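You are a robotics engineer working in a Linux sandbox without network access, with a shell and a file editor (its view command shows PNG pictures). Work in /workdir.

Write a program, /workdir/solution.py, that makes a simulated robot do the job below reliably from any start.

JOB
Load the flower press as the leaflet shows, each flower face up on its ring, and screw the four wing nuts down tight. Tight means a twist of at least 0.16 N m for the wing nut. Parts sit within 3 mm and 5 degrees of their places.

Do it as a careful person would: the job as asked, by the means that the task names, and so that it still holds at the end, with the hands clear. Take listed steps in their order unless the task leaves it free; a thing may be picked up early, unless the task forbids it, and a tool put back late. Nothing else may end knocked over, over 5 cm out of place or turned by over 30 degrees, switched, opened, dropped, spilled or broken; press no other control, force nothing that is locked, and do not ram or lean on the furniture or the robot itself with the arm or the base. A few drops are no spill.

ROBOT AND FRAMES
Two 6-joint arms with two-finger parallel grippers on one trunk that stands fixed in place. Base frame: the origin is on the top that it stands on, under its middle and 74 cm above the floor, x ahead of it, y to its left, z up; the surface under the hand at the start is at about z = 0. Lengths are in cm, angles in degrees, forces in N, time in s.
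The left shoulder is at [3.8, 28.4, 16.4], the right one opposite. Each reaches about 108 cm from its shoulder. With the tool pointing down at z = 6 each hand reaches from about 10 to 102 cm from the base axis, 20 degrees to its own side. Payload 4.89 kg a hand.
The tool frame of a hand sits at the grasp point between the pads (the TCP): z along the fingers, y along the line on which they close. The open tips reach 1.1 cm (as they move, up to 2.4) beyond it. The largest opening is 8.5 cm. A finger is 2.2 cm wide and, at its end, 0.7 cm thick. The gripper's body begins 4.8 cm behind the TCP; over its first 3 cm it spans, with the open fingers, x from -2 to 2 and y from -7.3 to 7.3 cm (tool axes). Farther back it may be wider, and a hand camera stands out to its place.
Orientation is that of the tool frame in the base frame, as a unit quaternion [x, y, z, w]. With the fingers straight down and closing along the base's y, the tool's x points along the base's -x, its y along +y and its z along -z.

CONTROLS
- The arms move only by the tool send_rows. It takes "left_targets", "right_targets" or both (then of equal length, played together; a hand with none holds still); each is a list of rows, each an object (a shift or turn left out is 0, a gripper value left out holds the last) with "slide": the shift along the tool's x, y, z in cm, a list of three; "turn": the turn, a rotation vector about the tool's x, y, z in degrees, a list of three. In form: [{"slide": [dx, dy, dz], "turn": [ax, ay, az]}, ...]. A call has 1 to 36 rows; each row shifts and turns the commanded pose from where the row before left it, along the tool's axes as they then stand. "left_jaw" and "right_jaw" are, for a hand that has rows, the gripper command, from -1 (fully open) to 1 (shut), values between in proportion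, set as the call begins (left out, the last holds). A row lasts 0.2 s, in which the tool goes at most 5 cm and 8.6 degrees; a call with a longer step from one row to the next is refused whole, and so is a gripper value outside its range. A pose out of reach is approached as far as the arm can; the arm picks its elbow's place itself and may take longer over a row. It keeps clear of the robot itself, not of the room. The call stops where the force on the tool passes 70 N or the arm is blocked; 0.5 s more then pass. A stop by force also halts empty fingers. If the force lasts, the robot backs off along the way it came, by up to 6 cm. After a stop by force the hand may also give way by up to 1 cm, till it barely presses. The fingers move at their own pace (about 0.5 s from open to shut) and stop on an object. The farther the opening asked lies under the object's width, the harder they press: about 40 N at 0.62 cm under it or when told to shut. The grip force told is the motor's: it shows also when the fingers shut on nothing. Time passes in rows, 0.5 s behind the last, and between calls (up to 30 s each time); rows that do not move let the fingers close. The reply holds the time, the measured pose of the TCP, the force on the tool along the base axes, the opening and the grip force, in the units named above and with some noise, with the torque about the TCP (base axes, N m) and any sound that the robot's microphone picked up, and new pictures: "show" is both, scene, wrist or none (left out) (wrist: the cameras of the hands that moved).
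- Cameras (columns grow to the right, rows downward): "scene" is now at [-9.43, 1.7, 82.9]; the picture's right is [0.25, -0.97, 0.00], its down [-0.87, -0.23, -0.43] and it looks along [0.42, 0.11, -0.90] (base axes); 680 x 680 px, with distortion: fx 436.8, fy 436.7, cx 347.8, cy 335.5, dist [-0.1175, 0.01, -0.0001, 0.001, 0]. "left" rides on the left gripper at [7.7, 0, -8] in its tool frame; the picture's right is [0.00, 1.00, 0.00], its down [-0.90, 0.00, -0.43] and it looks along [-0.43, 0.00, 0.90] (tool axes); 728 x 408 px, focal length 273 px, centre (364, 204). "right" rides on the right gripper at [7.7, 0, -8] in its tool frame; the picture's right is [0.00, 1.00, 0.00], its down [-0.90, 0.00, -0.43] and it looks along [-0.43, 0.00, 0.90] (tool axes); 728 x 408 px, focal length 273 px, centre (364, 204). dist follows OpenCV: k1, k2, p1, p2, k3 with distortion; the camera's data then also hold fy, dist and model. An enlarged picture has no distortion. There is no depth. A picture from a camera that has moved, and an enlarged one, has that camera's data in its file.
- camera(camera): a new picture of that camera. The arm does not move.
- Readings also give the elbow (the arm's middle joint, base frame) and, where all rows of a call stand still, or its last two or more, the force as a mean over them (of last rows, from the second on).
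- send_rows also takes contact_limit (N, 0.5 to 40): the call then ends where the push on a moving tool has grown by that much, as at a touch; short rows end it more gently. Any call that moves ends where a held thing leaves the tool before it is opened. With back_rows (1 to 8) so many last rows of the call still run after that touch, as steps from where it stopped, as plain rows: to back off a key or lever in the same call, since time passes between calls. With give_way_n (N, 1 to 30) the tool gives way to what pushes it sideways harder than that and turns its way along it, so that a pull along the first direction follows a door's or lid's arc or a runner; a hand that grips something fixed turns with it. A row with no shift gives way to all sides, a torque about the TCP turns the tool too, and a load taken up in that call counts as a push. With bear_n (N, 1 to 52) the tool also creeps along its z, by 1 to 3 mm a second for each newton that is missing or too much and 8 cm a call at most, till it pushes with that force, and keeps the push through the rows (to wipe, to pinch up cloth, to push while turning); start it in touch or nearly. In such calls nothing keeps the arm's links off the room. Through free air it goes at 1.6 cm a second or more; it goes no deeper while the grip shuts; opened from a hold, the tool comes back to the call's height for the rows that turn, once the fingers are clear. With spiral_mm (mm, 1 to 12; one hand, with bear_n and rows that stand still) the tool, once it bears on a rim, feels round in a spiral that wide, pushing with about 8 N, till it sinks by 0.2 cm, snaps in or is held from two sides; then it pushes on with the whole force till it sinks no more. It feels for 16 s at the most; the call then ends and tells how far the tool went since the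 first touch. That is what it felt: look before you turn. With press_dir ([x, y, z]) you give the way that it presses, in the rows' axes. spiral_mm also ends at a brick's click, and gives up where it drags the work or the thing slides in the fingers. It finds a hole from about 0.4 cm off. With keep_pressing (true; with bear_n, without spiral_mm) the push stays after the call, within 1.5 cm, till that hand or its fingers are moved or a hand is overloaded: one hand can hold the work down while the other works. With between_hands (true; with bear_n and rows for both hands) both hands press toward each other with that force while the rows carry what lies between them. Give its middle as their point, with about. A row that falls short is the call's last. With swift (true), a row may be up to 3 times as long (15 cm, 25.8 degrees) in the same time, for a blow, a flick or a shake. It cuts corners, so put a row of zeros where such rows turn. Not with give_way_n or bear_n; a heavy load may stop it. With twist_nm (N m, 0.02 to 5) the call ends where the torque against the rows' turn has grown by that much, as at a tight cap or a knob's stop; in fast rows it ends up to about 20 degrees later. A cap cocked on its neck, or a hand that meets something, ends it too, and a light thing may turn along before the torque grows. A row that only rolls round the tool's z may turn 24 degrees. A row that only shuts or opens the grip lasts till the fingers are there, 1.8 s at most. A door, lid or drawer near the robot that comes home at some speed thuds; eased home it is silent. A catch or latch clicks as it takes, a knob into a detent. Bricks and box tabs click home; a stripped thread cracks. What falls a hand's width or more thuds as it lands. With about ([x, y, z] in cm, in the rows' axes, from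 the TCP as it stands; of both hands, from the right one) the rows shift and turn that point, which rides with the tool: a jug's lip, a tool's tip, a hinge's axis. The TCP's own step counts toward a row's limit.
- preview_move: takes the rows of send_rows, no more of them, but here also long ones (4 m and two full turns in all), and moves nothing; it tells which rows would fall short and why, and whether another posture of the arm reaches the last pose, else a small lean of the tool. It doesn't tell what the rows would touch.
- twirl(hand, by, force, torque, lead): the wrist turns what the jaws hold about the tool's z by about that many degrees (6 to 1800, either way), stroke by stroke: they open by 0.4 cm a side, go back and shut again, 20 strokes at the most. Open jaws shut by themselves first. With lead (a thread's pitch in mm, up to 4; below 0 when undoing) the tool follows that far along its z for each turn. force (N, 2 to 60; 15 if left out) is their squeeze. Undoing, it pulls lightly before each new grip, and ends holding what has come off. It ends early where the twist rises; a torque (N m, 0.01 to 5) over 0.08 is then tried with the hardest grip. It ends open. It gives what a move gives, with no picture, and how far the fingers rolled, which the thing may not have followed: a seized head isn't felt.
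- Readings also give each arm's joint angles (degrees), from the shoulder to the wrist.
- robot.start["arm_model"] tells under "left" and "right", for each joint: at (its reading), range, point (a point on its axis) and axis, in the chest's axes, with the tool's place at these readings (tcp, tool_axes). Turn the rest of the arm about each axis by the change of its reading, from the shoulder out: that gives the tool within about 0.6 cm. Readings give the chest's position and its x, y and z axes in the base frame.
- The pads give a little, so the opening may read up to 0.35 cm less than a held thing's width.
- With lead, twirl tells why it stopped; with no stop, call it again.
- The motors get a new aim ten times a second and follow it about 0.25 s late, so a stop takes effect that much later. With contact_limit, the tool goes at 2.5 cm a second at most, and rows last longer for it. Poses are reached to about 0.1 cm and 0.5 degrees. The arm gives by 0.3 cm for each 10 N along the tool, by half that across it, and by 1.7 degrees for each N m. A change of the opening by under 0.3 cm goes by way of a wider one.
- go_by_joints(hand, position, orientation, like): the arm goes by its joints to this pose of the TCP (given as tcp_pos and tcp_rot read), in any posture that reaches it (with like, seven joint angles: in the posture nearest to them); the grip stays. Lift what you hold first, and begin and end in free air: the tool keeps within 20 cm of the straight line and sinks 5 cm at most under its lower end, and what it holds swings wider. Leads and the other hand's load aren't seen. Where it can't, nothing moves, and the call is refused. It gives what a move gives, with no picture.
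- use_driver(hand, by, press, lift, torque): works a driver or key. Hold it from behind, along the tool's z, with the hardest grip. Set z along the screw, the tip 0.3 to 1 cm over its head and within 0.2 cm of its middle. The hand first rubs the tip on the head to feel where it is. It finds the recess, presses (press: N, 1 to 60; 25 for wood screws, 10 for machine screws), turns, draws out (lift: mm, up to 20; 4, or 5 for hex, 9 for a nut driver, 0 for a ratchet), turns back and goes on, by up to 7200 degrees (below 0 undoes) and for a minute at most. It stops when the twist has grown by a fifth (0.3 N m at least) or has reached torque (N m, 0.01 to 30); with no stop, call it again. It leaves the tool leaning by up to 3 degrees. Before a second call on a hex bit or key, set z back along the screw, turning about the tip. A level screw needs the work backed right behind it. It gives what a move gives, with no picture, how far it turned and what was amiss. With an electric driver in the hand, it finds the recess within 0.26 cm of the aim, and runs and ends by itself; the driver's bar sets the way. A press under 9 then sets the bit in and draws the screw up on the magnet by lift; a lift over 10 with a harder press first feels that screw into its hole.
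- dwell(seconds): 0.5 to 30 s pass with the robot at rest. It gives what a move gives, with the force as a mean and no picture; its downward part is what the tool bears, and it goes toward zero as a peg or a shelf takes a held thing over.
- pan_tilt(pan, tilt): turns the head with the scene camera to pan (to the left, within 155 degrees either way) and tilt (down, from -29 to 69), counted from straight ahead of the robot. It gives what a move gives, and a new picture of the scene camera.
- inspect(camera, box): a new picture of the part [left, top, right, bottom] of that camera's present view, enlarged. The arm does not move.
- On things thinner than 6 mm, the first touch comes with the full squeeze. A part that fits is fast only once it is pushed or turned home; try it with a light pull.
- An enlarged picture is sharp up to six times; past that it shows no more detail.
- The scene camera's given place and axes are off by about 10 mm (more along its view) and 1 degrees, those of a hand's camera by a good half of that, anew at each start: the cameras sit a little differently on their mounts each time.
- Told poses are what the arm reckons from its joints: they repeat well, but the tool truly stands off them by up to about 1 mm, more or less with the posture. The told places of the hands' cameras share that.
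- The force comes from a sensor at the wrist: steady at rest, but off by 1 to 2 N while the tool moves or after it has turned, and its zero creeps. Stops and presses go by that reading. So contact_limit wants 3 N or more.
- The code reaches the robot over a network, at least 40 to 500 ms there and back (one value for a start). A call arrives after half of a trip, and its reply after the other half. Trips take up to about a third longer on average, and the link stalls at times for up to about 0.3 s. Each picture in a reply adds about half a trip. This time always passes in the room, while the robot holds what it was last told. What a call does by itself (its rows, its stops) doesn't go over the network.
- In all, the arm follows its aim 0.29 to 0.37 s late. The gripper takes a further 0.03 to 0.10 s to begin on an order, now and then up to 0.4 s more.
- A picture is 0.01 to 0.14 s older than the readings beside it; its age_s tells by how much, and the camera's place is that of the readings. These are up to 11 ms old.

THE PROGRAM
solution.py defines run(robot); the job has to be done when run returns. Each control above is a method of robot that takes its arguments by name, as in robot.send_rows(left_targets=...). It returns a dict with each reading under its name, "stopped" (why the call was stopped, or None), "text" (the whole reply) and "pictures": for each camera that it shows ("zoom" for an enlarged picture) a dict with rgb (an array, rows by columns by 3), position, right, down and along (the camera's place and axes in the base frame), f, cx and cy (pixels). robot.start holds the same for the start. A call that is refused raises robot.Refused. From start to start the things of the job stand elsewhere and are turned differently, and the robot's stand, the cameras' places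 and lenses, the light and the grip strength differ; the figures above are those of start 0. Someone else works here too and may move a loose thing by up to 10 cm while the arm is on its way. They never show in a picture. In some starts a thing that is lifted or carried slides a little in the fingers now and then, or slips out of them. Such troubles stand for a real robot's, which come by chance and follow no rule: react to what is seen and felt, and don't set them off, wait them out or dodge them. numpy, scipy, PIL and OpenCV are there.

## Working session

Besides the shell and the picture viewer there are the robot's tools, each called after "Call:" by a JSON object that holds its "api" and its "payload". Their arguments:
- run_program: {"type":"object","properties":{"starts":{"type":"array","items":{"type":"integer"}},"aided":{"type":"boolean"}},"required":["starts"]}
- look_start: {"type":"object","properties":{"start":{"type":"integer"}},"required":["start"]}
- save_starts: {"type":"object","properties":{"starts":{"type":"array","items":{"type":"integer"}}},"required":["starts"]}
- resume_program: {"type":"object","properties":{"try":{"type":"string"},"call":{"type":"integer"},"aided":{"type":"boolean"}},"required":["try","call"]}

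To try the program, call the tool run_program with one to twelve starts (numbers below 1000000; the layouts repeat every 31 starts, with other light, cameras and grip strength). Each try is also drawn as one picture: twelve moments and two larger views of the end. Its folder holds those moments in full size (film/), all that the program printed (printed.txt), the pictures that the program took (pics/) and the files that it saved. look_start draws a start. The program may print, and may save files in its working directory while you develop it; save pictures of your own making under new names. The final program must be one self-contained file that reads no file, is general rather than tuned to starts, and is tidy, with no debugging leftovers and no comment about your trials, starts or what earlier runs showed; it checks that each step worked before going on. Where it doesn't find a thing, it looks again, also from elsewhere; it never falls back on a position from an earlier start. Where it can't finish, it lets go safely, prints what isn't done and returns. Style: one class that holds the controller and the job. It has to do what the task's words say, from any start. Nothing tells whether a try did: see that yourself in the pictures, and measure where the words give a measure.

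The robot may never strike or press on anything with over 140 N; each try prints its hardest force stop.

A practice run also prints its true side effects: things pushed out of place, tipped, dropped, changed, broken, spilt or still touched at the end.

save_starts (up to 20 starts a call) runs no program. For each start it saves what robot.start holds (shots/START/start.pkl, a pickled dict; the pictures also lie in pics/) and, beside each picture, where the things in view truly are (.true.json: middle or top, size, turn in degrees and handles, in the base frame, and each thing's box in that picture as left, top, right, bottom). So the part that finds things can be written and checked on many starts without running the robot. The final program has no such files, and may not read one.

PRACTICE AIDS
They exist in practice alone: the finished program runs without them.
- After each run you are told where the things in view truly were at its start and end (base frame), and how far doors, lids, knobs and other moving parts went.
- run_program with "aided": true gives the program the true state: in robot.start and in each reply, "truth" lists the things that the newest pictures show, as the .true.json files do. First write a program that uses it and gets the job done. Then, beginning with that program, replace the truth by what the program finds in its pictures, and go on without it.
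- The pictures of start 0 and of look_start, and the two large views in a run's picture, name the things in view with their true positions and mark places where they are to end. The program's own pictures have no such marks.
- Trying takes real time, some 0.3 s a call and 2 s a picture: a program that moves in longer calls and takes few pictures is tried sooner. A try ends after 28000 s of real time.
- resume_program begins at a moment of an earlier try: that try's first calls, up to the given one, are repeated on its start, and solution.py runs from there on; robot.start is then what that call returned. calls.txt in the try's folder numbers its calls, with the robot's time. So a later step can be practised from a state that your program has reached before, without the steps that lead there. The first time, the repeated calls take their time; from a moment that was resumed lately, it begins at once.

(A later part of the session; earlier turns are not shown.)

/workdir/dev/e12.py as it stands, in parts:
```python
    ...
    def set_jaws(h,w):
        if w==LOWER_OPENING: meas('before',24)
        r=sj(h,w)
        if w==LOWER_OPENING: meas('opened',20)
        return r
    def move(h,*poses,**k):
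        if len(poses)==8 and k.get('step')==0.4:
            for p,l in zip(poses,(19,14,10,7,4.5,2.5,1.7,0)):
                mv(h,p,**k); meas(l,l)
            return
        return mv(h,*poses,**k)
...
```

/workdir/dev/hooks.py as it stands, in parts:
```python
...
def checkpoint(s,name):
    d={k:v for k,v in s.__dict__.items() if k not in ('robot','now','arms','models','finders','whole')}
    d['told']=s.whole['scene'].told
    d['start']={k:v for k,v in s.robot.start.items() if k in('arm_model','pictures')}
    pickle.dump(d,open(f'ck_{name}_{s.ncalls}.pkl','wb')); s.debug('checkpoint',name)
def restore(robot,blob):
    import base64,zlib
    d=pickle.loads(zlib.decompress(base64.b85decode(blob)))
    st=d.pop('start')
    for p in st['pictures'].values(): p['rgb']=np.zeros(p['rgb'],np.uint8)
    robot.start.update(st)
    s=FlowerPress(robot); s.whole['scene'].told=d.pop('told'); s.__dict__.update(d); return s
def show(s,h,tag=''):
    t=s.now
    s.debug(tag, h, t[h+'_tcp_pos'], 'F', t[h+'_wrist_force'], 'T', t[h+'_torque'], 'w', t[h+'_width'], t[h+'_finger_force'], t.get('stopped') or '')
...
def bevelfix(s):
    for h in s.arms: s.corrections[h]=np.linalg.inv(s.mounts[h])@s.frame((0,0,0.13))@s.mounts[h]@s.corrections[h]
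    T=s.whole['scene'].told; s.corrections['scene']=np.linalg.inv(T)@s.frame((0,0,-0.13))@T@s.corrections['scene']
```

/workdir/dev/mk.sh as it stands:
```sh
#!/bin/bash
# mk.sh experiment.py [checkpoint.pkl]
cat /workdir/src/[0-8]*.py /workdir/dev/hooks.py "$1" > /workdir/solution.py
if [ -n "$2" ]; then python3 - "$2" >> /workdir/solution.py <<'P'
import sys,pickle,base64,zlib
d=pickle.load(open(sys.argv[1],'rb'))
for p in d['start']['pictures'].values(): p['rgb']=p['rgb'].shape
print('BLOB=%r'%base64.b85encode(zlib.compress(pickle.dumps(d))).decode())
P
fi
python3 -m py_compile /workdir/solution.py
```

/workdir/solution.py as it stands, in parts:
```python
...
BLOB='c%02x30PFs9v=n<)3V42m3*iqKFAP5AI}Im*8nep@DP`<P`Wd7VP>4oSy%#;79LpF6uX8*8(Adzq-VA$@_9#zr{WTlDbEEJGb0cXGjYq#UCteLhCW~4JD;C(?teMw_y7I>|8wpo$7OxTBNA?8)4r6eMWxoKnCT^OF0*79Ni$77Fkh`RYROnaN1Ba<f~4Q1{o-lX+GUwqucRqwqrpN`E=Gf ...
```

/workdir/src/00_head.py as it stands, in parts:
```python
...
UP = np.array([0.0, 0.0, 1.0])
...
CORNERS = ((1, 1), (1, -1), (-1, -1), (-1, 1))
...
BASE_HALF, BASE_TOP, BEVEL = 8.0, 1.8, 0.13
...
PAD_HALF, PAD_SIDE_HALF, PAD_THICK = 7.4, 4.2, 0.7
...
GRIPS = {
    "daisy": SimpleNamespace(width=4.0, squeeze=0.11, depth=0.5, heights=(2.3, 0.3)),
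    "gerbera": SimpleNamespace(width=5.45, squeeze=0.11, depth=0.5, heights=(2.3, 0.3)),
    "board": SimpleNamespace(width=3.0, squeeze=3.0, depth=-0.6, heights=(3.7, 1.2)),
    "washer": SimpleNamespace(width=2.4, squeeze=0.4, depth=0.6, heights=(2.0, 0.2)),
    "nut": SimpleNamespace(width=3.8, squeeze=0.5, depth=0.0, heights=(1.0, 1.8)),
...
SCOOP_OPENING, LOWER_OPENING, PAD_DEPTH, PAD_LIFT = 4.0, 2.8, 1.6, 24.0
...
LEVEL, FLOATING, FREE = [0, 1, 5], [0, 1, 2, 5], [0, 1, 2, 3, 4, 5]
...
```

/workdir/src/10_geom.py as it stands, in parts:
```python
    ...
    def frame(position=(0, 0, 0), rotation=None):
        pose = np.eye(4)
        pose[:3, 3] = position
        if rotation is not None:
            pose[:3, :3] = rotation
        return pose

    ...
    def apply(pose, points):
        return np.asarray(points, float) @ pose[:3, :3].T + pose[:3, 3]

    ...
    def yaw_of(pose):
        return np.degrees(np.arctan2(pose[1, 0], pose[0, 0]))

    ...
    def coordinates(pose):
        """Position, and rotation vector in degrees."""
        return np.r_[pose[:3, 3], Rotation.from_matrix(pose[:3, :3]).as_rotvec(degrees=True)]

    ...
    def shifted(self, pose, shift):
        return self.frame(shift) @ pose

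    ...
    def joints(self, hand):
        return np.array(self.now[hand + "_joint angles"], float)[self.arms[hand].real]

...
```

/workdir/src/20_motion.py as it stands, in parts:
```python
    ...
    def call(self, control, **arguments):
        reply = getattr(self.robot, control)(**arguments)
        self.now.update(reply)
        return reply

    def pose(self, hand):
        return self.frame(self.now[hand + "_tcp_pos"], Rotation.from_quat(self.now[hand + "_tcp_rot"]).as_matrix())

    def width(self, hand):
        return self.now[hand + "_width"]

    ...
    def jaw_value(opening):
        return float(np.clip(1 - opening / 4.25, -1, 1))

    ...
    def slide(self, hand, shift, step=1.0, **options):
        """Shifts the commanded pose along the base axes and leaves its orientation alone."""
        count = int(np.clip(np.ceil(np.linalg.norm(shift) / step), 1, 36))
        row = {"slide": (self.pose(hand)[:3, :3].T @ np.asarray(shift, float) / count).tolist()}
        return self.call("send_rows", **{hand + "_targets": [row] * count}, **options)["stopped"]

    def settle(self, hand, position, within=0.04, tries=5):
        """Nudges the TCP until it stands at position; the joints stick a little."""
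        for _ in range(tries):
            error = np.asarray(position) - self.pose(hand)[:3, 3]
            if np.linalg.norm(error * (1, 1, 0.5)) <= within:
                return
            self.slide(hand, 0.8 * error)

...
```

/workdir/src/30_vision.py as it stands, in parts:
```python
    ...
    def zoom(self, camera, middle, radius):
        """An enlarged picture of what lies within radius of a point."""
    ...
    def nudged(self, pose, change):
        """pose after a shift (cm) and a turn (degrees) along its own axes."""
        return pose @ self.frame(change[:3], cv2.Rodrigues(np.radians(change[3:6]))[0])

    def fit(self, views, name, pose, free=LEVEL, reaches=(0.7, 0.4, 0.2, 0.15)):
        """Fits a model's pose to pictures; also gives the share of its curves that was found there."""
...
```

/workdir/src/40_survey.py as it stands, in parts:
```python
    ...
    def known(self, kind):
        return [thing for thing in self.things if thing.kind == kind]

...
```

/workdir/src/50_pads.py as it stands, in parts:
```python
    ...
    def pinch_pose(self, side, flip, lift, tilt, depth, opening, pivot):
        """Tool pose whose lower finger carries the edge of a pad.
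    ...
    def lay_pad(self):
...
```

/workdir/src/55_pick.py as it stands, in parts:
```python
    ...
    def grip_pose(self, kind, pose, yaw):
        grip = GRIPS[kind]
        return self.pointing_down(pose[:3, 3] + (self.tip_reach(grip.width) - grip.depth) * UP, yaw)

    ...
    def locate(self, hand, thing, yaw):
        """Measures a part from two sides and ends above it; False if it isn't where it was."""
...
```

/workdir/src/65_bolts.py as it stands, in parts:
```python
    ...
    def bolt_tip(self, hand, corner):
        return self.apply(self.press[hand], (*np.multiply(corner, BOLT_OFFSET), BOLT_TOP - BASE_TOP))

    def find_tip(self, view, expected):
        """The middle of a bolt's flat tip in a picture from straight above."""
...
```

View /tmp/m.png

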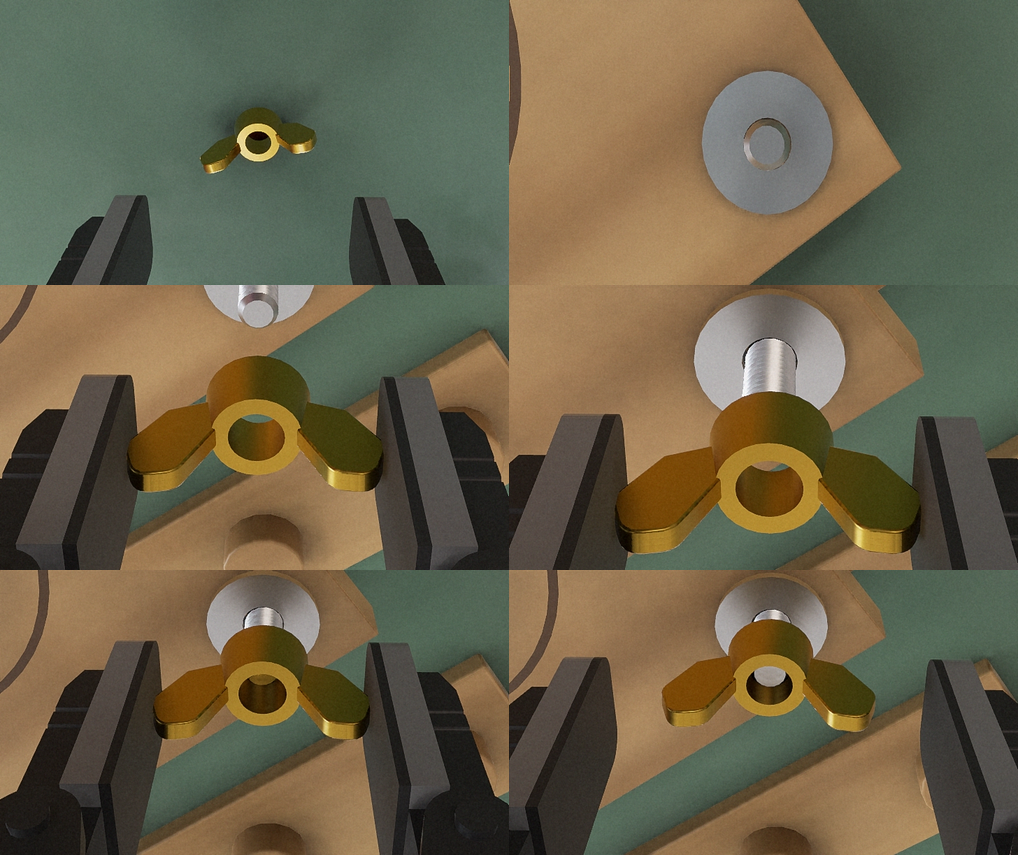

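```bash
cd /workdir; cat > dev/e15.py <<'E'
def tail(r): return r['text'].split('head pan, tilt:')[1].split('\n')[1:]
def run(robot):
    s=restore(robot,BLOB); h='left'
    tip=s.bolt_tip(h,CORNERS[0])
    for k in range(5):
        r=s.call('twirl',hand=h,by=1800,force=20,lead=1.25,torque=0.22)
        print(tail(r), r['stopped']); show(s,h,'twirled'); print(s.joints(h)[-1], s.yaw_of(s.pose(h)))
        if r['fingers rolled']<1700: break
    s.zoom(h,tip-0.5*UP,2.5)
    s.set_jaws(h,0); show(s,h,'shut')
    for k in range(8):
        r=s.call('send_rows',**{h+'_targets':[{'turn':[0,0,3]},{},{}]}); show(s,h,round(s.yaw_of(s.pose(h)),1)); print(tail(r))
        if abs(s.now[h+'_torque'][2])>0.3: break
    s.set_jaws(h,5); show(s,h,'open')
E
dev/mk.sh dev/e15.py runs/030_start0/ck_nut_on_338.pkl
```

```text
(no output)
```

Call:
{"api": "resume_program", "payload": {"try": "runs/030_start0", "call": 338}}

```text
start 0: the program ran to its end; ended at 580 s after 12 calls; force stops 0; side effects: none; picture: runs/031_start0/film.png
truly, at the start (base frame, cm): blotter pad middle [25.0, 32.4, 2.9], turned -75.0 degrees; blotter pad middle [25.8, 52.3, 2.9], turned -108.0 degrees; blotter pad middle [48.2, 42.5, 2.9], turned -101.0 degrees; daisy head middle [46.7, 19.1, 2.3], turned -91.0 degrees; daisy head middle [46.5, 11.9, 2.3], turned -91.0 degrees; daisy head middle [46.4, 4.7, 2.3], turned -91.0 degrees; daisy head middle [46.2, -2.5, 2.3], turned -91.0 degrees; gerbera head middle [46.1, -10.5, 2.3], turned -91.0 degrees; press top board middle [24.1, -7.6, 4.6], turned -68.0 degrees; washer middle [25.0, -22.2, 1.9], turned -90.0 degrees; washer middle [30.0, -22.2, 1.9], turned -90.0 degrees; washer middle [35.0, -22.2, 1.9], turned -90.0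 degrees; washer middle [40.0, -22.2, 1.9], turned -90.0 degrees; wing nut middle [43.5, -34.9, 1.0], turned 174.0 degrees; wing nut middle [53.5, -26.6, 1.0], turned -13.0 degrees; wing nut middle [10.9, -22.8, 1.0], turned 160.0 degrees
truly, at the end (base frame, cm): blotter pad middle [30.5, 12.7, 2.1], turned -90.0 degrees; blotter pad middle [30.6, 12.9, 3.3], turned 90.0 degrees; gerbera head middle [46.0, -10.5, 2.3], turned -93.0 degrees; press top board middle [30.5, 13.0, 6.5], turned -90.0 degrees; washer middle [24.3, 19.2, 5.7], turned -141.0 degrees; washer middle [24.3, 6.8, 5.7], turned -135.0 degrees; washer middle [36.7, 6.9, 5.7], turned -139.0 degrees; washer middle [36.7, 19.2, 5.7], turned -127.0 degrees; wing nut middle [43.5, -34.9, 1.0], turned 174.0 degrees; wing nut middle [53.5, -26.6, 1.0], turned -13.0 degrees; wing nut middle [36.7, 19.2, 7.8], turned -101.0 degrees; wing nut middle [38.0, -36.2, 1.0], turned -63.0 degrees; rest block middle [25.0, 32.4, 1.3], turned -75.0 degrees; peg board middle [46.4, 4.3, 1.0], turned -91.0 degrees; short rose middle [18.2, -89.0, 5.5], turned 110.0 degrees; short rose middle [18.4, -96.6, 5.5], turned -170.0 degrees
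['fingers rolled: 1030.0', 'strokes: 7'] None
[567s #339] twirled left [36.69, 19.14, 10.2] F [0.2, 0.8, -2.1] T [-0.09, -0.02, 0.02] w 5.59 0.0 
-151.2 12.857380816493528
[569s #341] shut left [36.69, 19.14, 10.22] F [0.4, 0.6, -2.3] T [-0.09, -0.01, 0.02] w 3.85 40.0 
[570s #342] 10.1 left [36.69, 19.14, 10.22] F [-0.5, 0.9, -1.3] T [-0.13, -0.12, 0.06] w 3.85 39.8 
[]
[572s #343] 6.9 left [36.69, 19.14, 10.22] F [-0.1, 0.4, -1.5] T [-0.03, -0.09, 0.04] w 3.85 39.8 
[]
[573s #344] 3.8 left [36.7, 19.14, 10.22] F [-0.3, 0.7, -1.5] T [-0.08, -0.12, 0.06] w 3.85 40.0 
[]
[574s #345] 1.0 left [36.7, 19.14, 10.22] F [-0.3, 0.6, -1.4] T [-0.07, -0.08, 0.06] w 3.85 40.0 
[]
[575s #346] -2.1 left [36.7, 19.14, 10.22] F [-0.7, 0.4, -1.7] T [-0.04, -0.16, 0.05] w 3.85 39.5 
[]
[576s #347] -4.9 left [36.7, 19.14, 10.22] F [0.1, 0.8, -1.7] T [-0.1, -0.05, 0.05] w 3.85 39.6 
[]
[578s #348] -8.1 left [36.7, 19.14, 10.21] F [-0.1, 0.4, -1.8] T [-0.06, -0.07, 0.05] w 3.85 39.7 
[]
[579s #349] -10.9 left [36.7, 19.14, 10.21] F [0.0, 0.5, -1.5] T [-0.06, -0.07, 0.04] w 3.85 39.2 
[]
[580s #350] open left [36.7, 19.14, 10.21] F [-0.3, 0.4, -1.8] T [-0.04, -0.09, 0.03] w 4.99 0.0
```

```bash
cd /workdir; cat > dev/e15.py <<'E'
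import time
def tail(r): return [l for l in r['text'].split('\n') if not l.startswith(('left_','right_','chest','head','t:','left joints'))]
def run(robot):
    s=restore(robot,BLOB); h='left'
    tip=s.bolt_tip(h,CORNERS[0])
    for k in range(6):
        t0=time.time()
        r=s.call('twirl',hand=h,by=1800,force=20,lead=1.25,torque=0.22)
        print(tail(r), r['stopped'],time.time()-t0); show(s,h,'twirled'); print(s.joints(h)[-1], s.yaw_of(s.pose(h)))
        if r['fingers rolled']<700: break
    s.zoom(h,tip-0.5*UP,2.5)
    s.set_jaws(h,0); show(s,h,'shut')
    for k in range(8):
        r=s.call('send_rows',**{h+'_targets':[{'turn':[0,0,3]},{},{}]}); show(s,h,round(s.yaw_of(s.pose(h)),1))
        if abs(s.now[h+'_torque'][2])>0.3: break
    s.set_jaws(h,5); show(s,h,'open')
E
dev/mk.sh dev/e15.py runs/030_start0/ck_nut_on_338.pkl
```

```text
(no output)
```

Call:
{"api": "resume_program", "payload": {"try": "runs/030_start0", "call": 338}}

```text
start 0: the program ran to its end; ended at 676 s after 9 calls; force stops 0; side effects: none; picture: runs/032_start0/film.png
truly, at the start (base frame, cm): blotter pad middle [25.0, 32.4, 2.9], turned -75.0 degrees; blotter pad middle [25.8, 52.3, 2.9], turned -108.0 degrees; blotter pad middle [48.2, 42.5, 2.9], turned -101.0 degrees; daisy head middle [46.7, 19.1, 2.3], turned -91.0 degrees; daisy head middle [46.5, 11.9, 2.3], turned -91.0 degrees; daisy head middle [46.4, 4.7, 2.3], turned -91.0 degrees; daisy head middle [46.2, -2.5, 2.3], turned -91.0 degrees; gerbera head middle [46.1, -10.5, 2.3], turned -91.0 degrees; press top board middle [24.1, -7.6, 4.6], turned -68.0 degrees; washer middle [25.0, -22.2, 1.9], turned -90.0 degrees; washer middle [30.0, -22.2, 1.9], turned -90.0 degrees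; washer middle [35.0, -22.2, 1.9], turned -90.0 degrees; washer middle [40.0, -22.2, 1.9], turned -90.0 degrees; wing nut middle [43.5, -34.9, 1.0], turned 174.0 degrees; wing nut middle [53.5, -26.6, 1.0], turned -13.0 degrees; wing nut middle [10.9, -22.8, 1.0], turned 160.0 degrees
truly, at the end (base frame, cm): blotter pad middle [30.5, 12.7, 2.1], turned -90.0 degrees; gerbera head middle [46.0, -10.5, 2.3], turned -93.0 degrees; press top board middle [30.5, 13.0, 6.5], turned -90.0 degrees; washer middle [24.3, 19.2, 5.7], turned -141.0 degrees; washer middle [24.3, 6.8, 5.7], turned -135.0 degrees; washer middle [36.7, 6.9, 5.7], turned -139.0 degrees; washer middle [36.7, 19.2, 5.7], turned -127.0 degrees; wing nut middle [43.5, -34.9, 1.0], turned 174.0 degrees; wing nut middle [53.5, -26.6, 1.0], turned -13.0 degrees; wing nut middle [36.7, 19.2, 7.3], turned 103.0 degrees; wing nut middle [38.0, -36.2, 1.0], turned -63.0 degrees; rest block middle [25.0, 32.4, 1.3], turned -75.0 degrees; peg board middle [46.4, 4.3, 1.0], turned -91.0 degrees; short rose middle [18.2, -89.0, 5.5], turned 110.0 degrees; short rose middle [18.4, -96.6, 5.5], turned -170.0 degrees; rest block middle [48.2, 42.5, 1.3], turned -101.0 degrees
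['fingers rolled: 1030.0', 'strokes: 7'] None 68.7878246307373
[567s #339] twirled left [36.7, 19.16, 10.16] F [-0.1, 0.3, -1.8] T [-0.02, -0.07, 0.02] w 5.59 0.1 
-151.6 12.741292603673896
['fingers rolled: 900.0', 'strokes: 6'] None 73.89789128303528
[630s #340] twirled left [36.7, 19.15, 9.78] F [0.1, 1.0, -2.2] T [-0.12, -0.02, 0.03] w 5.72 0.1 
-150.7 12.971505306063758
['fingers rolled: 305.0', 'strokes: 3', 'stopped: the grip shut on nothing'] the grip shut on nothing 42.340399742126465
[670s #341] twirled left [36.69, 19.13, 9.42] F [0.5, 0.7, -0.6] T [-0.06, 0.03, -0.1] w 1.48 39.8 the grip shut on nothing
-77.9 85.86585073655061
[671s #343] shut left [36.69, 19.13, 9.42] F [0.2, 0.9, -0.2] T [-0.09, -0.01, -0.17] w 1.48 39.9 
[672s #344] 83.2 left [36.69, 19.13, 9.42] F [-0.1, 0.7, -1.1] T [-0.09, -0.05, 0.06] w 1.48 38.9 
[674s #345] 80.3 left [36.69, 19.13, 9.42] F [-0.1, 0.7, -1.0] T [-0.07, -0.02, 0.17] w 1.43 39.9 
[675s #346] 77.8 left [36.69, 19.14, 9.42] F [0.1, -0.2, -0.8] T [0.0, -0.01, 0.5] w 1.48 40.1 
[676s #347] open left [36.69, 19.13, 9.41] F [-0.1, 0.2, -0.9] T [0.0, -0.05, 0.02] w 5.04 0.1
```

```bash
cd /workdir; cat > dev/e15.py <<'E'
def tail(r): return [l for l in r['text'].split('\n') if not l.startswith(('left_','right_','chest','head','t:','left joints'))]
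def roll(s,h,deg,step,sink=0,wait=0,**k):
    n=int(np.ceil(abs(deg)/step))
    return s.call('send_rows',**{h+'_targets':[{}]*wait+[{'turn':[0,0,deg/n],'slide':[0,0,sink/n]}]*n},**k)
def run(robot):
    s=restore(robot,BLOB); h='left'
    tip=s.bolt_tip(h,CORNERS[0])
    s.set_jaws(h,4.8)
    s.settle(h,(*tip[:2],s.pose(h)[2,3]),0.04)
    if s.joints(h)[-1]>-10: roll(s,h,-180,23)
    print(s.joints(h)[-1])
    for k in range(16):
        s.set_jaws(h,3.55); w=s.width(h),s.now[h+'_finger_force']; y0=s.joints(h)[-1]
        r=roll(s,h,180,23 if k<10 else 6,0.0625,twist_nm=0.09)
        print(k,w,round(s.joints(h)[-1]-y0),s.pose(h)[:3,3],s.now[h+'_wrist_force'],s.now[h+'_torque'][2],s.width(h),(r['stopped'] or '')[:60])
        if r['stopped']: break
        roll(s,h,-180,23,wait=3,**{h+'_jaw':s.jaw_value(4.8)})
    s.zoom(h,tip-0.5*UP,2.5)
    checkpoint(s,'seated')
    s.set_jaws(h,0); show(s,h,'shut')
    for k in range(25):
        r=s.call('send_rows',**{h+'_targets':[{'turn':[0,0,2]},{},{}]}); print(round(s.joints(h)[-1],1),s.now[h+'_torque'][2],s.width(h),tail(r),end='; ')
    s.zoom(h,tip-0.5*UP,2.5)
    s.set_jaws(h,5); show(s,h,'open')
E
dev/mk.sh dev/e15.py runs/030_start0/ck_nut_on_338.pkl
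```

```text
(no output)
```

Call:
{"api": "resume_program", "payload": {"try": "runs/030_start0", "call": 338}}

```text
start 0: the program ran to its end; ended at 555 s after 40 calls; force stops 0; side effects: none; picture: runs/033_start0/film.png
truly, at the start (base frame, cm): blotter pad middle [25.0, 32.4, 2.9], turned -75.0 degrees; blotter pad middle [25.8, 52.3, 2.9], turned -108.0 degrees; blotter pad middle [48.2, 42.5, 2.9], turned -101.0 degrees; daisy head middle [46.7, 19.1, 2.3], turned -91.0 degrees; daisy head middle [46.5, 11.9, 2.3], turned -91.0 degrees; daisy head middle [46.4, 4.7, 2.3], turned -91.0 degrees; daisy head middle [46.2, -2.5, 2.3], turned -91.0 degrees; gerbera head middle [46.1, -10.5, 2.3], turned -91.0 degrees; press top board middle [24.1, -7.6, 4.6], turned -68.0 degrees; washer middle [25.0, -22.2, 1.9], turned -90.0 degrees; washer middle [30.0, -22.2, 1.9], turned -90.0 degrees; washer middle [35.0, -22.2, 1.9], turned -90.0 degrees; washer middle [40.0, -22.2, 1.9], turned -90.0 degrees; wing nut middle [43.5, -34.9, 1.0], turned 174.0 degrees; wing nut middle [53.5, -26.6, 1.0], turned -13.0 degrees; wing nut middle [10.9, -22.8, 1.0], turned 160.0 degrees
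truly, at the end (base frame, cm): blotter pad middle [30.5, 12.7, 2.1], turned -90.0 degrees; gerbera head middle [46.0, -10.5, 2.3], turned -93.0 degrees; press top board middle [30.5, 13.0, 6.5], turned -90.0 degrees; washer middle [24.3, 19.2, 5.7], turned -141.0 degrees; washer middle [24.3, 6.8, 5.7], turned -135.0 degrees; washer middle [36.7, 6.9, 5.7], turned -139.0 degrees; washer middle [36.7, 19.2, 5.7], turned -127.0 degrees; wing nut middle [43.5, -34.9, 1.0], turned 174.0 degrees; wing nut middle [53.5, -26.6, 1.0], turned -13.0 degrees; wing nut middle [36.7, 19.2, 8.0], turned -99.0 degrees; wing nut middle [38.0, -36.2, 1.0], turned -63.0 degrees; peg board middle [46.4, 4.3, 1.0], turned -91.0 degrees; rest block middle [25.0, 32.4, 1.3], turned -75.0 degrees; short rose middle [18.2, -89.0, 5.5], turned 110.0 degrees; short rose middle [18.4, -96.6, 5.5], turned -170.0 degrees; short rose middle [26.1, -89.0, 5.5], turned -90.0 degrees
-20.6
0 (3.8, 11.4) -155 [36.66 19.11 10.72] [2.4, 5.0, 1.1] 0.06 3.72 
1 (3.8, 11.7) -156 [36.64 19.09 10.67] [-0.1, 1.6, -0.9] 0.0 3.72 stopped in row 8 (left hand): the torque grew by the amount 
[521s #350] checkpoint seated
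[522s #351] shut left [36.6, 19.09, 10.82] F [-1.4, 1.8, 3.1] T [-0.14, -0.05, 0.04] w 3.64 33.7 
-153.1 0.06 3.64 []; -155.3 0.05 3.64 []; -157.3 0.06 3.64 []; -159.4 0.07 3.64 []; -161.3 0.04 3.59 []; -163.3 0.04 3.59 []; -165.2 0.05 3.59 []; -167.2 0.06 3.59 []; -169.1 0.05 3.59 []; -171.1 0.06 3.59 []; -173.1 0.06 3.59 []; -175.1 0.06 3.59 []; -175.1 0.05 3.59 []; -175.2 0.02 0.0 ['stopped in row 3 (left hand): the held thing left the tool; the commanded pose is now the measured one']; -175.0 0.03 0.0 []; -175.4 0.03 0.0 []; -175.1 0.03 0.0 []; -175.5 0.03 0.0 []; -175.5 0.03 0.0 []; -175.4 0.03 0.0 []; -175.3 0.02 0.0 []; -175.2 0.03 0.0 []; -175.5 0.03 0.0 []; -175.3 0.04 0.0 []; -175.3 0.03 0.0 []; [555s #378] open left [36.24, 17.5, 11.35] F [0.5, 1.6, -2.6] T [-0.19, -0.01, 0.02] w 5.04 0.1
```

```bash
cd /workdir; python3 - <<'E'
p='/workdir/dev/e15.py'; t=open(p).read()
t=t.replace("    s.set_jaws(h,4.8)\n","    show(s,h,'start'); s.set_jaws(h,4.8); show(s,h,'open')\n")
t=t.replace("s.settle(h,(*tip[:2],s.pose(h)[2,3]),0.04)","s.settle(h,(*tip[:2],7.06+3.2),0.04); show(s,h,'settled')")
t=t.replace("if s.joints(h)[-1]>-10:","if s.joints(h)[-1]<15:")
t=t.replace("for k in range(25):","for k in range(20):")
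t=t.replace("s.width(h),tail(r),end='; ')","s.width(h),tail(r),end='; ')\n        if s.joints(h)[-1]<-165 or r['stopped']: break")
open(p,'w').write(t)
E
dev/mk.sh dev/e15.py runs/030_start0/ck_nut_on_338.pkl
```

```text
(no output)
```

Call:
{"api": "resume_program", "payload": {"try": "runs/030_start0", "call": 338}}

```text
start 0: the program ran to its end; ended at 551 s after 36 calls; force stops 0; side effects: none; picture: runs/034_start0/film.png
truly, at the start (base frame, cm): blotter pad middle [25.0, 32.4, 2.9], turned -75.0 degrees; blotter pad middle [25.8, 52.3, 2.9], turned -108.0 degrees; blotter pad middle [48.2, 42.5, 2.9], turned -101.0 degrees; daisy head middle [46.7, 19.1, 2.3], turned -91.0 degrees; daisy head middle [46.5, 11.9, 2.3], turned -91.0 degrees; daisy head middle [46.4, 4.7, 2.3], turned -91.0 degrees; daisy head middle [46.2, -2.5, 2.3], turned -91.0 degrees; gerbera head middle [46.1, -10.5, 2.3], turned -91.0 degrees; press top board middle [24.1, -7.6, 4.6], turned -68.0 degrees; washer middle [25.0, -22.2, 1.9], turned -90.0 degrees; washer middle [30.0, -22.2, 1.9], turned -90.0 degrees; washer middle [35.0, -22.2, 1.9], turned -90.0 degrees; washer middle [40.0, -22.2, 1.9], turned -90.0 degrees; wing nut middle [43.5, -34.9, 1.0], turned 174.0 degrees; wing nut middle [53.5, -26.6, 1.0], turned -13.0 degrees; wing nut middle [10.9, -22.8, 1.0], turned 160.0 degrees
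truly, at the end (base frame, cm): blotter pad middle [30.5, 12.7, 2.1], turned -90.0 degrees; gerbera head middle [46.0, -10.5, 2.3], turned -93.0 degrees; press top board middle [30.5, 13.0, 6.5], turned -90.0 degrees; washer middle [24.3, 19.2, 5.7], turned -141.0 degrees; washer middle [24.3, 6.8, 5.7], turned -135.0 degrees; washer middle [36.7, 6.9, 5.7], turned -139.0 degrees; washer middle [36.7, 19.2, 5.7], turned -127.0 degrees; wing nut middle [43.5, -34.9, 1.0], turned 174.0 degrees; wing nut middle [53.5, -26.6, 1.0], turned -13.0 degrees; wing nut middle [36.7, 19.2, 7.9], turned -162.0 degrees; wing nut middle [38.0, -36.2, 1.0], turned -63.0 degrees; rest block middle [25.0, 32.4, 1.3], turned -75.0 degrees; peg board middle [46.4, 4.3, 1.0], turned -91.0 degrees; short rose middle [18.2, -89.0, 5.5], turned 110.0 degrees; short rose middle [18.4, -96.6, 5.5], turned -170.0 degrees; rest block middle [48.2, 42.5, 1.3], turned -101.0 degrees
[503s #338] start left [36.56, 19.29, 10.55] F [-0.1, -0.1, 0.5] T [0.03, -0.01, 0.0] w 3.85 23.6 
[504s #339] open left [36.56, 19.28, 10.59] F [-0.4, -0.5, 0.2] T [0.08, -0.05, 0.0] w 4.81 0.0 
[508s #344] settled left [36.6, 19.16, 10.26] F [0.0, -0.2, -0.2] T [0.04, 0.0, 0.0] w 4.81 0.0 
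159.7
0 (3.85, 11.2) -180 [36.72 19.11 10.17] [3.1, 0.0, -3.0] 0.07 3.85 
1 (3.85, 11.5) -177 [36.75 19.1  10.09] [-0.3, 2.6, -3.0] 0.01 3.85 stopped in row 8 (left hand): the torque grew by the amount 
[522s #351] checkpoint seated
[524s #352] shut left [36.75, 19.11, 10.1] F [-0.3, 2.2, -2.8] T [-0.29, -0.12, 0.03] w 3.85 38.2 
-19.4 0.08 3.85 []; -21.3 0.08 3.85 []; -23.4 0.08 3.85 []; -25.3 0.06 3.85 []; -27.4 0.08 3.85 []; -29.5 0.08 3.85 []; -31.2 0.06 3.85 []; -33.1 0.07 3.85 []; -35.2 0.08 3.85 []; -37.1 0.08 3.85 []; -39.2 0.06 3.85 []; -41.1 0.08 3.85 []; -43.2 0.08 3.85 []; -45.3 0.08 3.85 []; -47.3 0.08 3.85 []; -49.3 0.09 3.85 []; -51.5 0.08 3.85 []; -53.4 0.08 3.85 []; -55.5 0.08 3.85 []; -57.4 0.08 3.85 []; [550s #374] open left [36.73, 19.09, 10.08] F [0.2, 2.0, -3.7] T [-0.25, -0.09, 0.06] w 4.99 0.1
```

```bash
cd /workdir; python3 - <<'E'
p='/workdir/dev/e15.py'; t=open(p).read()
t=t.replace("r=roll(s,h,180,23 if k<10 else 6,0.0625,twist_nm=0.09)","r=roll(s,h,180,23 if k<11 else 5,0.0625,twist_nm=0.2 if k<11 else 0.11)")
open(p,'w').write(t)
E
dev/mk.sh dev/e15.py runs/030_start0/ck_nut_on_338.pkl
```

```text
(no output)
```

Call:
{"api": "resume_program", "payload": {"try": "runs/030_start0", "call": 338}}

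```text
start 0: the program ran to its end; ended at 620 s after 63 calls; force stops 0; side effects: none; picture: runs/035_start0/film.png
truly, at the start (base frame, cm): blotter pad middle [25.0, 32.4, 2.9], turned -75.0 degrees; blotter pad middle [25.8, 52.3, 2.9], turned -108.0 degrees; blotter pad middle [48.2, 42.5, 2.9], turned -101.0 degrees; daisy head middle [46.7, 19.1, 2.3], turned -91.0 degrees; daisy head middle [46.5, 11.9, 2.3], turned -91.0 degrees; daisy head middle [46.4, 4.7, 2.3], turned -91.0 degrees; daisy head middle [46.2, -2.5, 2.3], turned -91.0 degrees; gerbera head middle [46.1, -10.5, 2.3], turned -91.0 degrees; press top board middle [24.1, -7.6, 4.6], turned -68.0 degrees; washer middle [25.0, -22.2, 1.9], turned -90.0 degrees; washer middle [30.0, -22.2, 1.9], turned -90.0 degrees; washer middle [35.0, -22.2, 1.9], turned -90.0 degrees; washer middle [40.0, -22.2, 1.9], turned -90.0 degrees; wing nut middle [43.5, -34.9, 1.0], turned 174.0 degrees; wing nut middle [53.5, -26.6, 1.0], turned -13.0 degrees; wing nut middle [10.9, -22.8, 1.0], turned 160.0 degrees
truly, at the end (base frame, cm): blotter pad middle [30.5, 12.7, 2.1], turned -90.0 degrees; gerbera head middle [46.0, -10.5, 2.3], turned -93.0 degrees; press top board middle [30.5, 13.0, 6.5], turned -90.0 degrees; washer middle [24.3, 19.2, 5.7], turned -141.0 degrees; washer middle [24.3, 6.8, 5.7], turned -135.0 degrees; washer middle [36.7, 6.9, 5.7], turned -139.0 degrees; washer middle [36.7, 19.2, 5.7], turned -127.0 degrees; wing nut middle [43.5, -34.9, 1.0], turned 174.0 degrees; wing nut middle [53.5, -26.6, 1.0], turned -13.0 degrees; wing nut middle [36.7, 19.2, 7.3], turned -127.0 degrees; wing nut middle [38.0, -36.2, 1.0], turned -63.0 degrees; rest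 block middle [25.0, 32.4, 1.3], turned -75.0 degrees; peg board middle [46.4, 4.3, 1.0], turned -91.0 degrees; short rose middle [18.2, -89.0, 5.5], turned 110.0 degrees; rest block middle [48.2, 42.5, 1.3], turned -101.0 degrees; short rose middle [18.4, -96.6, 5.5], turned -170.0 degrees
[503s #338] start left [36.56, 19.29, 10.55] F [-0.1, -0.1, 0.5] T [0.03, -0.01, 0.0] w 3.85 23.6 
[504s #339] open left [36.56, 19.28, 10.59] F [-0.5, -0.6, 0.1] T [0.08, -0.06, 0.0] w 4.81 0.0 
[506s #341] settled left [36.66, 19.12, 10.27] F [-0.5, 0.1, 0.5] T [-0.02, -0.07, 0.0] w 4.81 0.1 
159.6
0 (3.85, 11.3) -180 [36.68 19.14 10.17] [1.4, 2.3, -3.3] 0.06 3.85 
1 (3.85, 11.5) -180 [36.68 19.14 10.08] [0.2, 0.9, -2.5] 0.06 3.85 
2 (3.85, 11.6) -180 [36.68 19.14  9.99] [-0.2, 2.2, -2.8] 0.08 3.85 
3 (3.85, 10.6) -180 [36.69 19.15  9.92] [2.1, 1.2, -3.2] 0.06 3.85 
4 (3.85, 11.3) -180 [36.68 19.14  9.84] [3.0, 2.2, -1.8] 0.07 3.85 
5 (3.85, 10.8) -180 [36.69 19.13  9.79] [0.2, 2.5, -2.6] 0.07 3.85 
6 (3.85, 11.2) -180 [36.68 19.15  9.69] [-0.3, 2.0, -2.6] 0.07 3.85 
7 (3.85, 11.8) -180 [36.69 19.15  9.62] [0.2, 2.2, -2.7] 0.09 3.85 
8 (3.85, 11.8) -180 [36.67 19.15  9.54] [3.0, 1.2, -3.0] 0.08 3.85 
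9 (3.85, 10.9) -180 [36.68 19.15  9.47] [0.6, 1.9, -3.2] 0.08 3.85 
10 (3.85, 8.2) -180 [36.68 19.13  9.4 ] [0.7, 1.9, -2.7] 0.01 3.85 
11 (3.85, 7.8) -158 [36.69 19.15  9.3 ] [0.0, 1.8, -2.2] -0.03 3.85 stopped in row 33 (left hand): the torque grew by the amount
[592s #378] checkpoint seated
[593s #379] shut left [36.69, 19.15, 9.31] F [0.0, 1.8, -2.0] T [-0.23, -0.06, 0.04] w 3.85 37.4 
0.3 0.12 3.85 []; -1.6 0.15 3.85 []; -3.9 0.17 3.85 []; -5.7 0.18 3.85 []; -7.6 0.22 3.85 []; -9.6 0.24 3.85 []; -11.4 0.27 3.85 []; -13.6 0.29 3.85 []; -15.4 0.32 3.85 []; -17.5 0.34 3.85 []; -19.6 0.34 3.85 []; -21.6 0.33 3.85 []; -23.5 0.34 3.85 []; -25.4 0.38 3.85 []; -27.4 0.37 3.85 []; -29.1 0.35 3.85 []; -31.3 0.29 3.8 []; -33.6 0.24 3.8 []; -35.4 0.2 3.77 []; -37.4 0.13 3.77 []; [620s #401] open left [36.68, 19.15, 9.29] F [0.0, 2.1, -3.5] T [-0.28, -0.11, 0.04] w 4.99 0.0
```

```bash
cd /workdir
cat > dev/e11.py <<'E'
def run(robot):
    s=restore(robot,BLOB); h='left'; bevelfix(s)
    s.debug=lambda *a: None
    rng=np.random.default_rng(3)
    ts=sorted(s.known('daisy'),key=lambda t:-t.pose[1,3])[:2]+s.known('gerbera')
    for t,ws in zip(ts,[(3.85,3.85,3.83),(3.87,3.84,3.82),(5.32,5.29,5.26,5.23,5.2)]):
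        s.locate(h,t,-30)
        W=GRIPS[t.kind].width; st=''
        for w in ws:
          out=[]
          for k in range(9):
            g=s.grip_pose(t.kind,t.pose,rng.uniform(-35,35)); g=s.shifted(g,(*rng.uniform(-.06,.06,2),0))
            s.move(h,g,step=1.5,opening=W+0.6)
            for x in (w+0.33,w):
                s.set_jaws(h,x); st+='!' if s.now['stopped'] else ''
            out.append(f"{s.width(h):.2f}/{s.now[h+'_finger_force']}{st}")
            if st: break
          print(w,' '.join(out))
          if st: break
        s.set_jaws(h,W+0.6)
        s.slide(h,UP*6)
E
dev/mk.sh dev/e11.py runs/014_start0/ck_survey_53.pkl
```

```text
(no output)
```

Call:
{"api": "resume_program", "payload": {"try": "runs/014_start0", "call": 53}}

```text
start 0: the program ran to its end; ended at 225 s after 72 calls; force stops 0; side effects: none; picture: runs/036_start0/film.png
truly, at the start (base frame, cm): blotter pad middle [25.0, 32.4, 2.9], turned -75.0 degrees; blotter pad middle [25.8, 52.3, 2.9], turned -108.0 degrees; blotter pad middle [48.2, 42.5, 2.9], turned -101.0 degrees; daisy head middle [46.7, 19.1, 2.3], turned -91.0 degrees; daisy head middle [46.5, 11.9, 2.3], turned -91.0 degrees; daisy head middle [46.4, 4.7, 2.3], turned -91.0 degrees; daisy head middle [46.2, -2.5, 2.3], turned -91.0 degrees; gerbera head middle [46.1, -10.5, 2.3], turned -91.0 degrees; press top board middle [24.1, -7.6, 4.6], turned -68.0 degrees; washer middle [25.0, -22.2, 1.9], turned -90.0 degrees; washer middle [30.0, -22.2, 1.9], turned -90.0 degrees; washer middle [35.0, -22.2, 1.9], turned -90.0 degrees; washer middle [40.0, -22.2, 1.9], turned -90.0 degrees; wing nut middle [43.5, -34.9, 1.0], turned 174.0 degrees; wing nut middle [53.5, -26.6,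 1.0], turned -13.0 degrees; wing nut middle [10.9, -22.8, 1.0], turned 160.0 degrees
truly, at the end (base frame, cm): blotter pad middle [25.0, 32.4, 2.9], turned -75.0 degrees; blotter pad middle [25.8, 52.3, 2.9], turned -108.0 degrees; blotter pad middle [48.2, 42.5, 2.9], turned -101.0 degrees; daisy head middle [46.7, 19.1, 2.3], turned -91.0 degrees; daisy head middle [46.5, 11.9, 2.3], turned -91.0 degrees; daisy head middle [46.4, 4.7, 2.3], turned -91.0 degrees; daisy head middle [46.2, -2.5, 2.3], turned -91.0 degrees; gerbera head middle [46.1, -10.5, 2.3], turned -91.0 degrees; press top board middle [24.1, -7.6, 4.6], turned -68.0 degrees; washer middle [25.0, -22.2, 1.9], turned -90.0 degrees; washer middle [30.0, -22.2, 1.9], turned -90.0 degrees; washer middle [35.0, -22.2, 1.9], turned -90.0 degrees; washer middle [40.0, -22.2, 1.9], turned -90.0 degrees; wing nut middle [43.5, -34.9, 1.0], turned 174.0 degrees; wing nut middle [53.5, -26.6, 1.0], turned -13.0 degrees; wing nut middle [10.9, -22.8, 1.0], turned 160.0 degrees
3.85 3.93/1.5 3.93/0.7 3.93/2.3 3.87/0.1!
3.87 4.08/0.0!
5.32 5.36/0.1 5.41/0.5 5.33/0.9 5.36/1.1 5.28/3.9 5.36/0.8 5.36/1.1 5.36/0.6 5.41/0.5
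5.29 5.33/1.5 5.25/4.5 5.36/1.7 5.25/3.6!
```

```bash
cd /workdir; cat > dev/e12.py <<'E'
def run(robot):
    s=restore(robot,BLOB); bevelfix(s)
    mv=s.move; st={}
    dbg=s.debug
    s.debug=lambda *a: dbg(*a) if a[0] in('laid','plan','tips') else None
    def meas(tag,lift):
        seat=st['seat']
        exp=s.nudged(seat,(PAD_HALF,0,0,0,lift,0))@s.frame((-PAD_HALF,0,PAD_THICK))
        v=s.zoom('scene',exp[:3,3],10)
        p,sh=s.fit([v],'pad',exp,[0,1,4,5]); p,sh=s.fit([v],'pad',p,FREE,(0.2,0.15))
        rel=np.linalg.inv(seat)@p
        far=s.apply(rel,(PAD_HALF,0,-PAD_THICK))
        print(tag,round(sh,2),'far edge',far-(PAD_HALF,0,0),'rot',s.coordinates(rel)[4].round(1))
    pp=s.plan_pad
    def plan(*a):
        p=pp(*a); st['seat']=p.seat; return p
    s.plan_pad=plan
    V=[[(19,27,2,-.2),(14,33,1.6,-.3),(10,38,1.4,-.4),(7,42,1.2,-.5),(4.5,45,.9,-.5),(3,45,.4,-.5),(2.5,45,0,-.5),(2.5,45,-1,-.5)],
       [(19,27,2,-.2),(14,35,1.6,-.3),(10,43,1.4,-.4),(7,51,1.2,-.5),(4.5,56,.9,-.5),(2.5,58,.4,-.5),(1.7,58,0,-.5),(1.7,58,-1,-.5)],
       [(19,27,2,-.2),(14,33,1.6,-.2),(10,38,1.4,-.2),(7,42,1.2,-.2),(4.5,45,.9,-.2),(3,45,.4,-.2),(2.5,45,0,-.2),(2.5,45,-1,-.2)]]
    for i,v in enumerate(V):
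        lp=s.lowering_path
        def low(side,flip,depth):
            if depth==PAD_DEPTH: return lp(side,flip,depth)
            return [s.pinch_pose(side@s.frame((b,0,0)),flip,l,t,min(depth+0.2,m),LOWER_OPENING,PAD_HALF) for l,t,m,b in v]
        def move(h,*poses,**k):
            if len(poses)==8 and k.get('step')==0.4:
                if i==2: return mv(h,*poses,step=1.5,swing=8)
                for p,l in zip(poses,v):
                    mv(h,p,**k); meas(l,l[0])
                return
            return mv(h,*poses,**k)
        s.move=move; s.lowering_path=low
        globals()['FLOWER_THICK']=0
        s.lay_pad()
        s.lowering_path=lp
E
dev/mk.sh dev/e12.py runs/014_start0/ck_survey_53.pkl
```

```text
(no output)
```

Call:
{"api": "resume_program", "payload": {"try": "runs/014_start0", "call": 53}}

```text
start 0: the program ran to its end; ended at 249 s after 84 calls; force stops 0; side effects: none; picture: runs/037_start0/film.png
truly, at the start (base frame, cm): blotter pad middle [25.0, 32.4, 2.9], turned -75.0 degrees; blotter pad middle [25.8, 52.3, 2.9], turned -108.0 degrees; blotter pad middle [48.2, 42.5, 2.9], turned -101.0 degrees; daisy head middle [46.7, 19.1, 2.3], turned -91.0 degrees; daisy head middle [46.5, 11.9, 2.3], turned -91.0 degrees; daisy head middle [46.4, 4.7, 2.3], turned -91.0 degrees; daisy head middle [46.2, -2.5, 2.3], turned -91.0 degrees; gerbera head middle [46.1, -10.5, 2.3], turned -91.0 degrees; press top board middle [24.1, -7.6, 4.6], turned -68.0 degrees; washer middle [25.0, -22.2, 1.9], turned -90.0 degrees; washer middle [30.0, -22.2, 1.9], turned -90.0 degrees; washer middle [35.0, -22.2, 1.9], turned -90.0 degrees; washer middle [40.0, -22.2, 1.9], turned -90.0 degrees; wing nut middle [43.5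, -34.9, 1.0], turned 174.0 degrees; wing nut middle [53.5, -26.6, 1.0], turned -13.0 degrees; wing nut middle [10.9, -22.8, 1.0], turned 160.0 degrees
truly, at the end (base frame, cm): blotter pad middle [30.5, 13.1, 3.6], turned 0.0 degrees; blotter pad middle [30.5, 13.1, 2.2], turned -90.0 degrees; blotter pad middle [30.5, 12.8, 2.9], turned 90.0 degrees; daisy head middle [46.7, 19.1, 2.3], turned -91.0 degrees; daisy head middle [46.5, 11.9, 2.3], turned -91.0 degrees; daisy head middle [46.4, 4.7, 2.3], turned -91.0 degrees; daisy head middle [46.2, -2.5, 2.3], turned -91.0 degrees; gerbera head middle [46.1, -10.5, 2.3], turned -91.0 degrees; press top board middle [24.1, -7.6, 4.6], turned -68.0 degrees; washer middle [25.0, -22.2, 1.9], turned -90.0 degrees; washer middle [30.0, -22.2, 1.9], turned -90.0 degrees; washer middle [35.0, -22.2, 1.9], turned -90.0 degrees; washer middle [40.0, -22.2, 1.9], turned -90.0 degrees; wing nut middle [43.5, -34.9, 1.0], turned 174.0 degrees; wing nut middle [53.5, -26.6, 1.0], turned -13.0 degrees; wing nut middle [10.9, -22.8, 1.0], turned 160.0 degrees
[131s #53] plan 1.101 left [25.9  52.34] 1 180 -90.07
[159s #67] tips [-5.73  0.16 -0.35]
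(19, 27, 2, -0.2) 0.94 far edge [ 0.   -0.09 -0.04] rot 18.7
(14, 33, 1.6, -0.3) 0.95 far edge [-0.07 -0.06 -0.11] rot 13.7
(10, 38, 1.4, -0.4) 0.94 far edge [-0.05 -0.1  -0.03] rot 9.4
(7, 42, 1.2, -0.5) 0.96 far edge [-0.04 -0.1  -0.04] rot 5.8
(4.5, 45, 0.9, -0.5) 0.97 far edge [-0.   -0.1  -0.03] rot 3.1
(3, 45, 0.4, -0.5) 0.97 far edge [-0.06 -0.1  -0.02] rot 0.1
(2.5, 45, 0, -0.5) 0.96 far edge [-0.08 -0.06 -0.09] rot 0.1
(2.5, 45, -1, -0.5) 0.96 far edge [-0.08 -0.06 -0.09] rot 0.1
[172s #86] laid [-0.09  0.06  0.    0.    0.   -0.21] 
[172s #86] plan 0.929 left [48.21 42.49] 1 0 -90.07
[206s #100] tips [-5.78  0.16 -0.35]
(19, 27, 2, -0.2) 0.96 far edge [-0.01 -0.05 -0.04] rot 19.1
(14, 35, 1.6, -0.3) 0.96 far edge [ 0.09 -0.06 -0.05] rot 13.2
(10, 43, 1.4, -0.4) 0.96 far edge [ 0.17 -0.05 -0.05] rot 8.3
(7, 51, 1.2, -0.5) 0.96 far edge [ 0.22 -0.05 -0.04] rot 4.2
(4.5, 56, 0.9, -0.5) 0.96 far edge [ 0.22 -0.06 -0.01] rot 0.0
(2.5, 58, 0.4, -0.5) 0.97 far edge [ 0.22 -0.06 -0.01] rot 0.0
(1.7, 58, 0, -0.5) 0.97 far edge [ 0.22 -0.06 -0.01] rot 0.0
(1.7, 58, -1, -0.5) 0.96 far edge [ 0.23 -0.06 -0.01] rot 0.0
[219s #119] laid [-0.03 -0.21  0.    0.    0.   -0.1 ] 
[219s #119] plan 1.145 left [25.04 32.49] 1 180 -90.07
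[244s #133] tips [-5.89  0.09 -0.35]
[249s #137] laid [-0.11  0.13  0.    0.    0.   -0.33]
```

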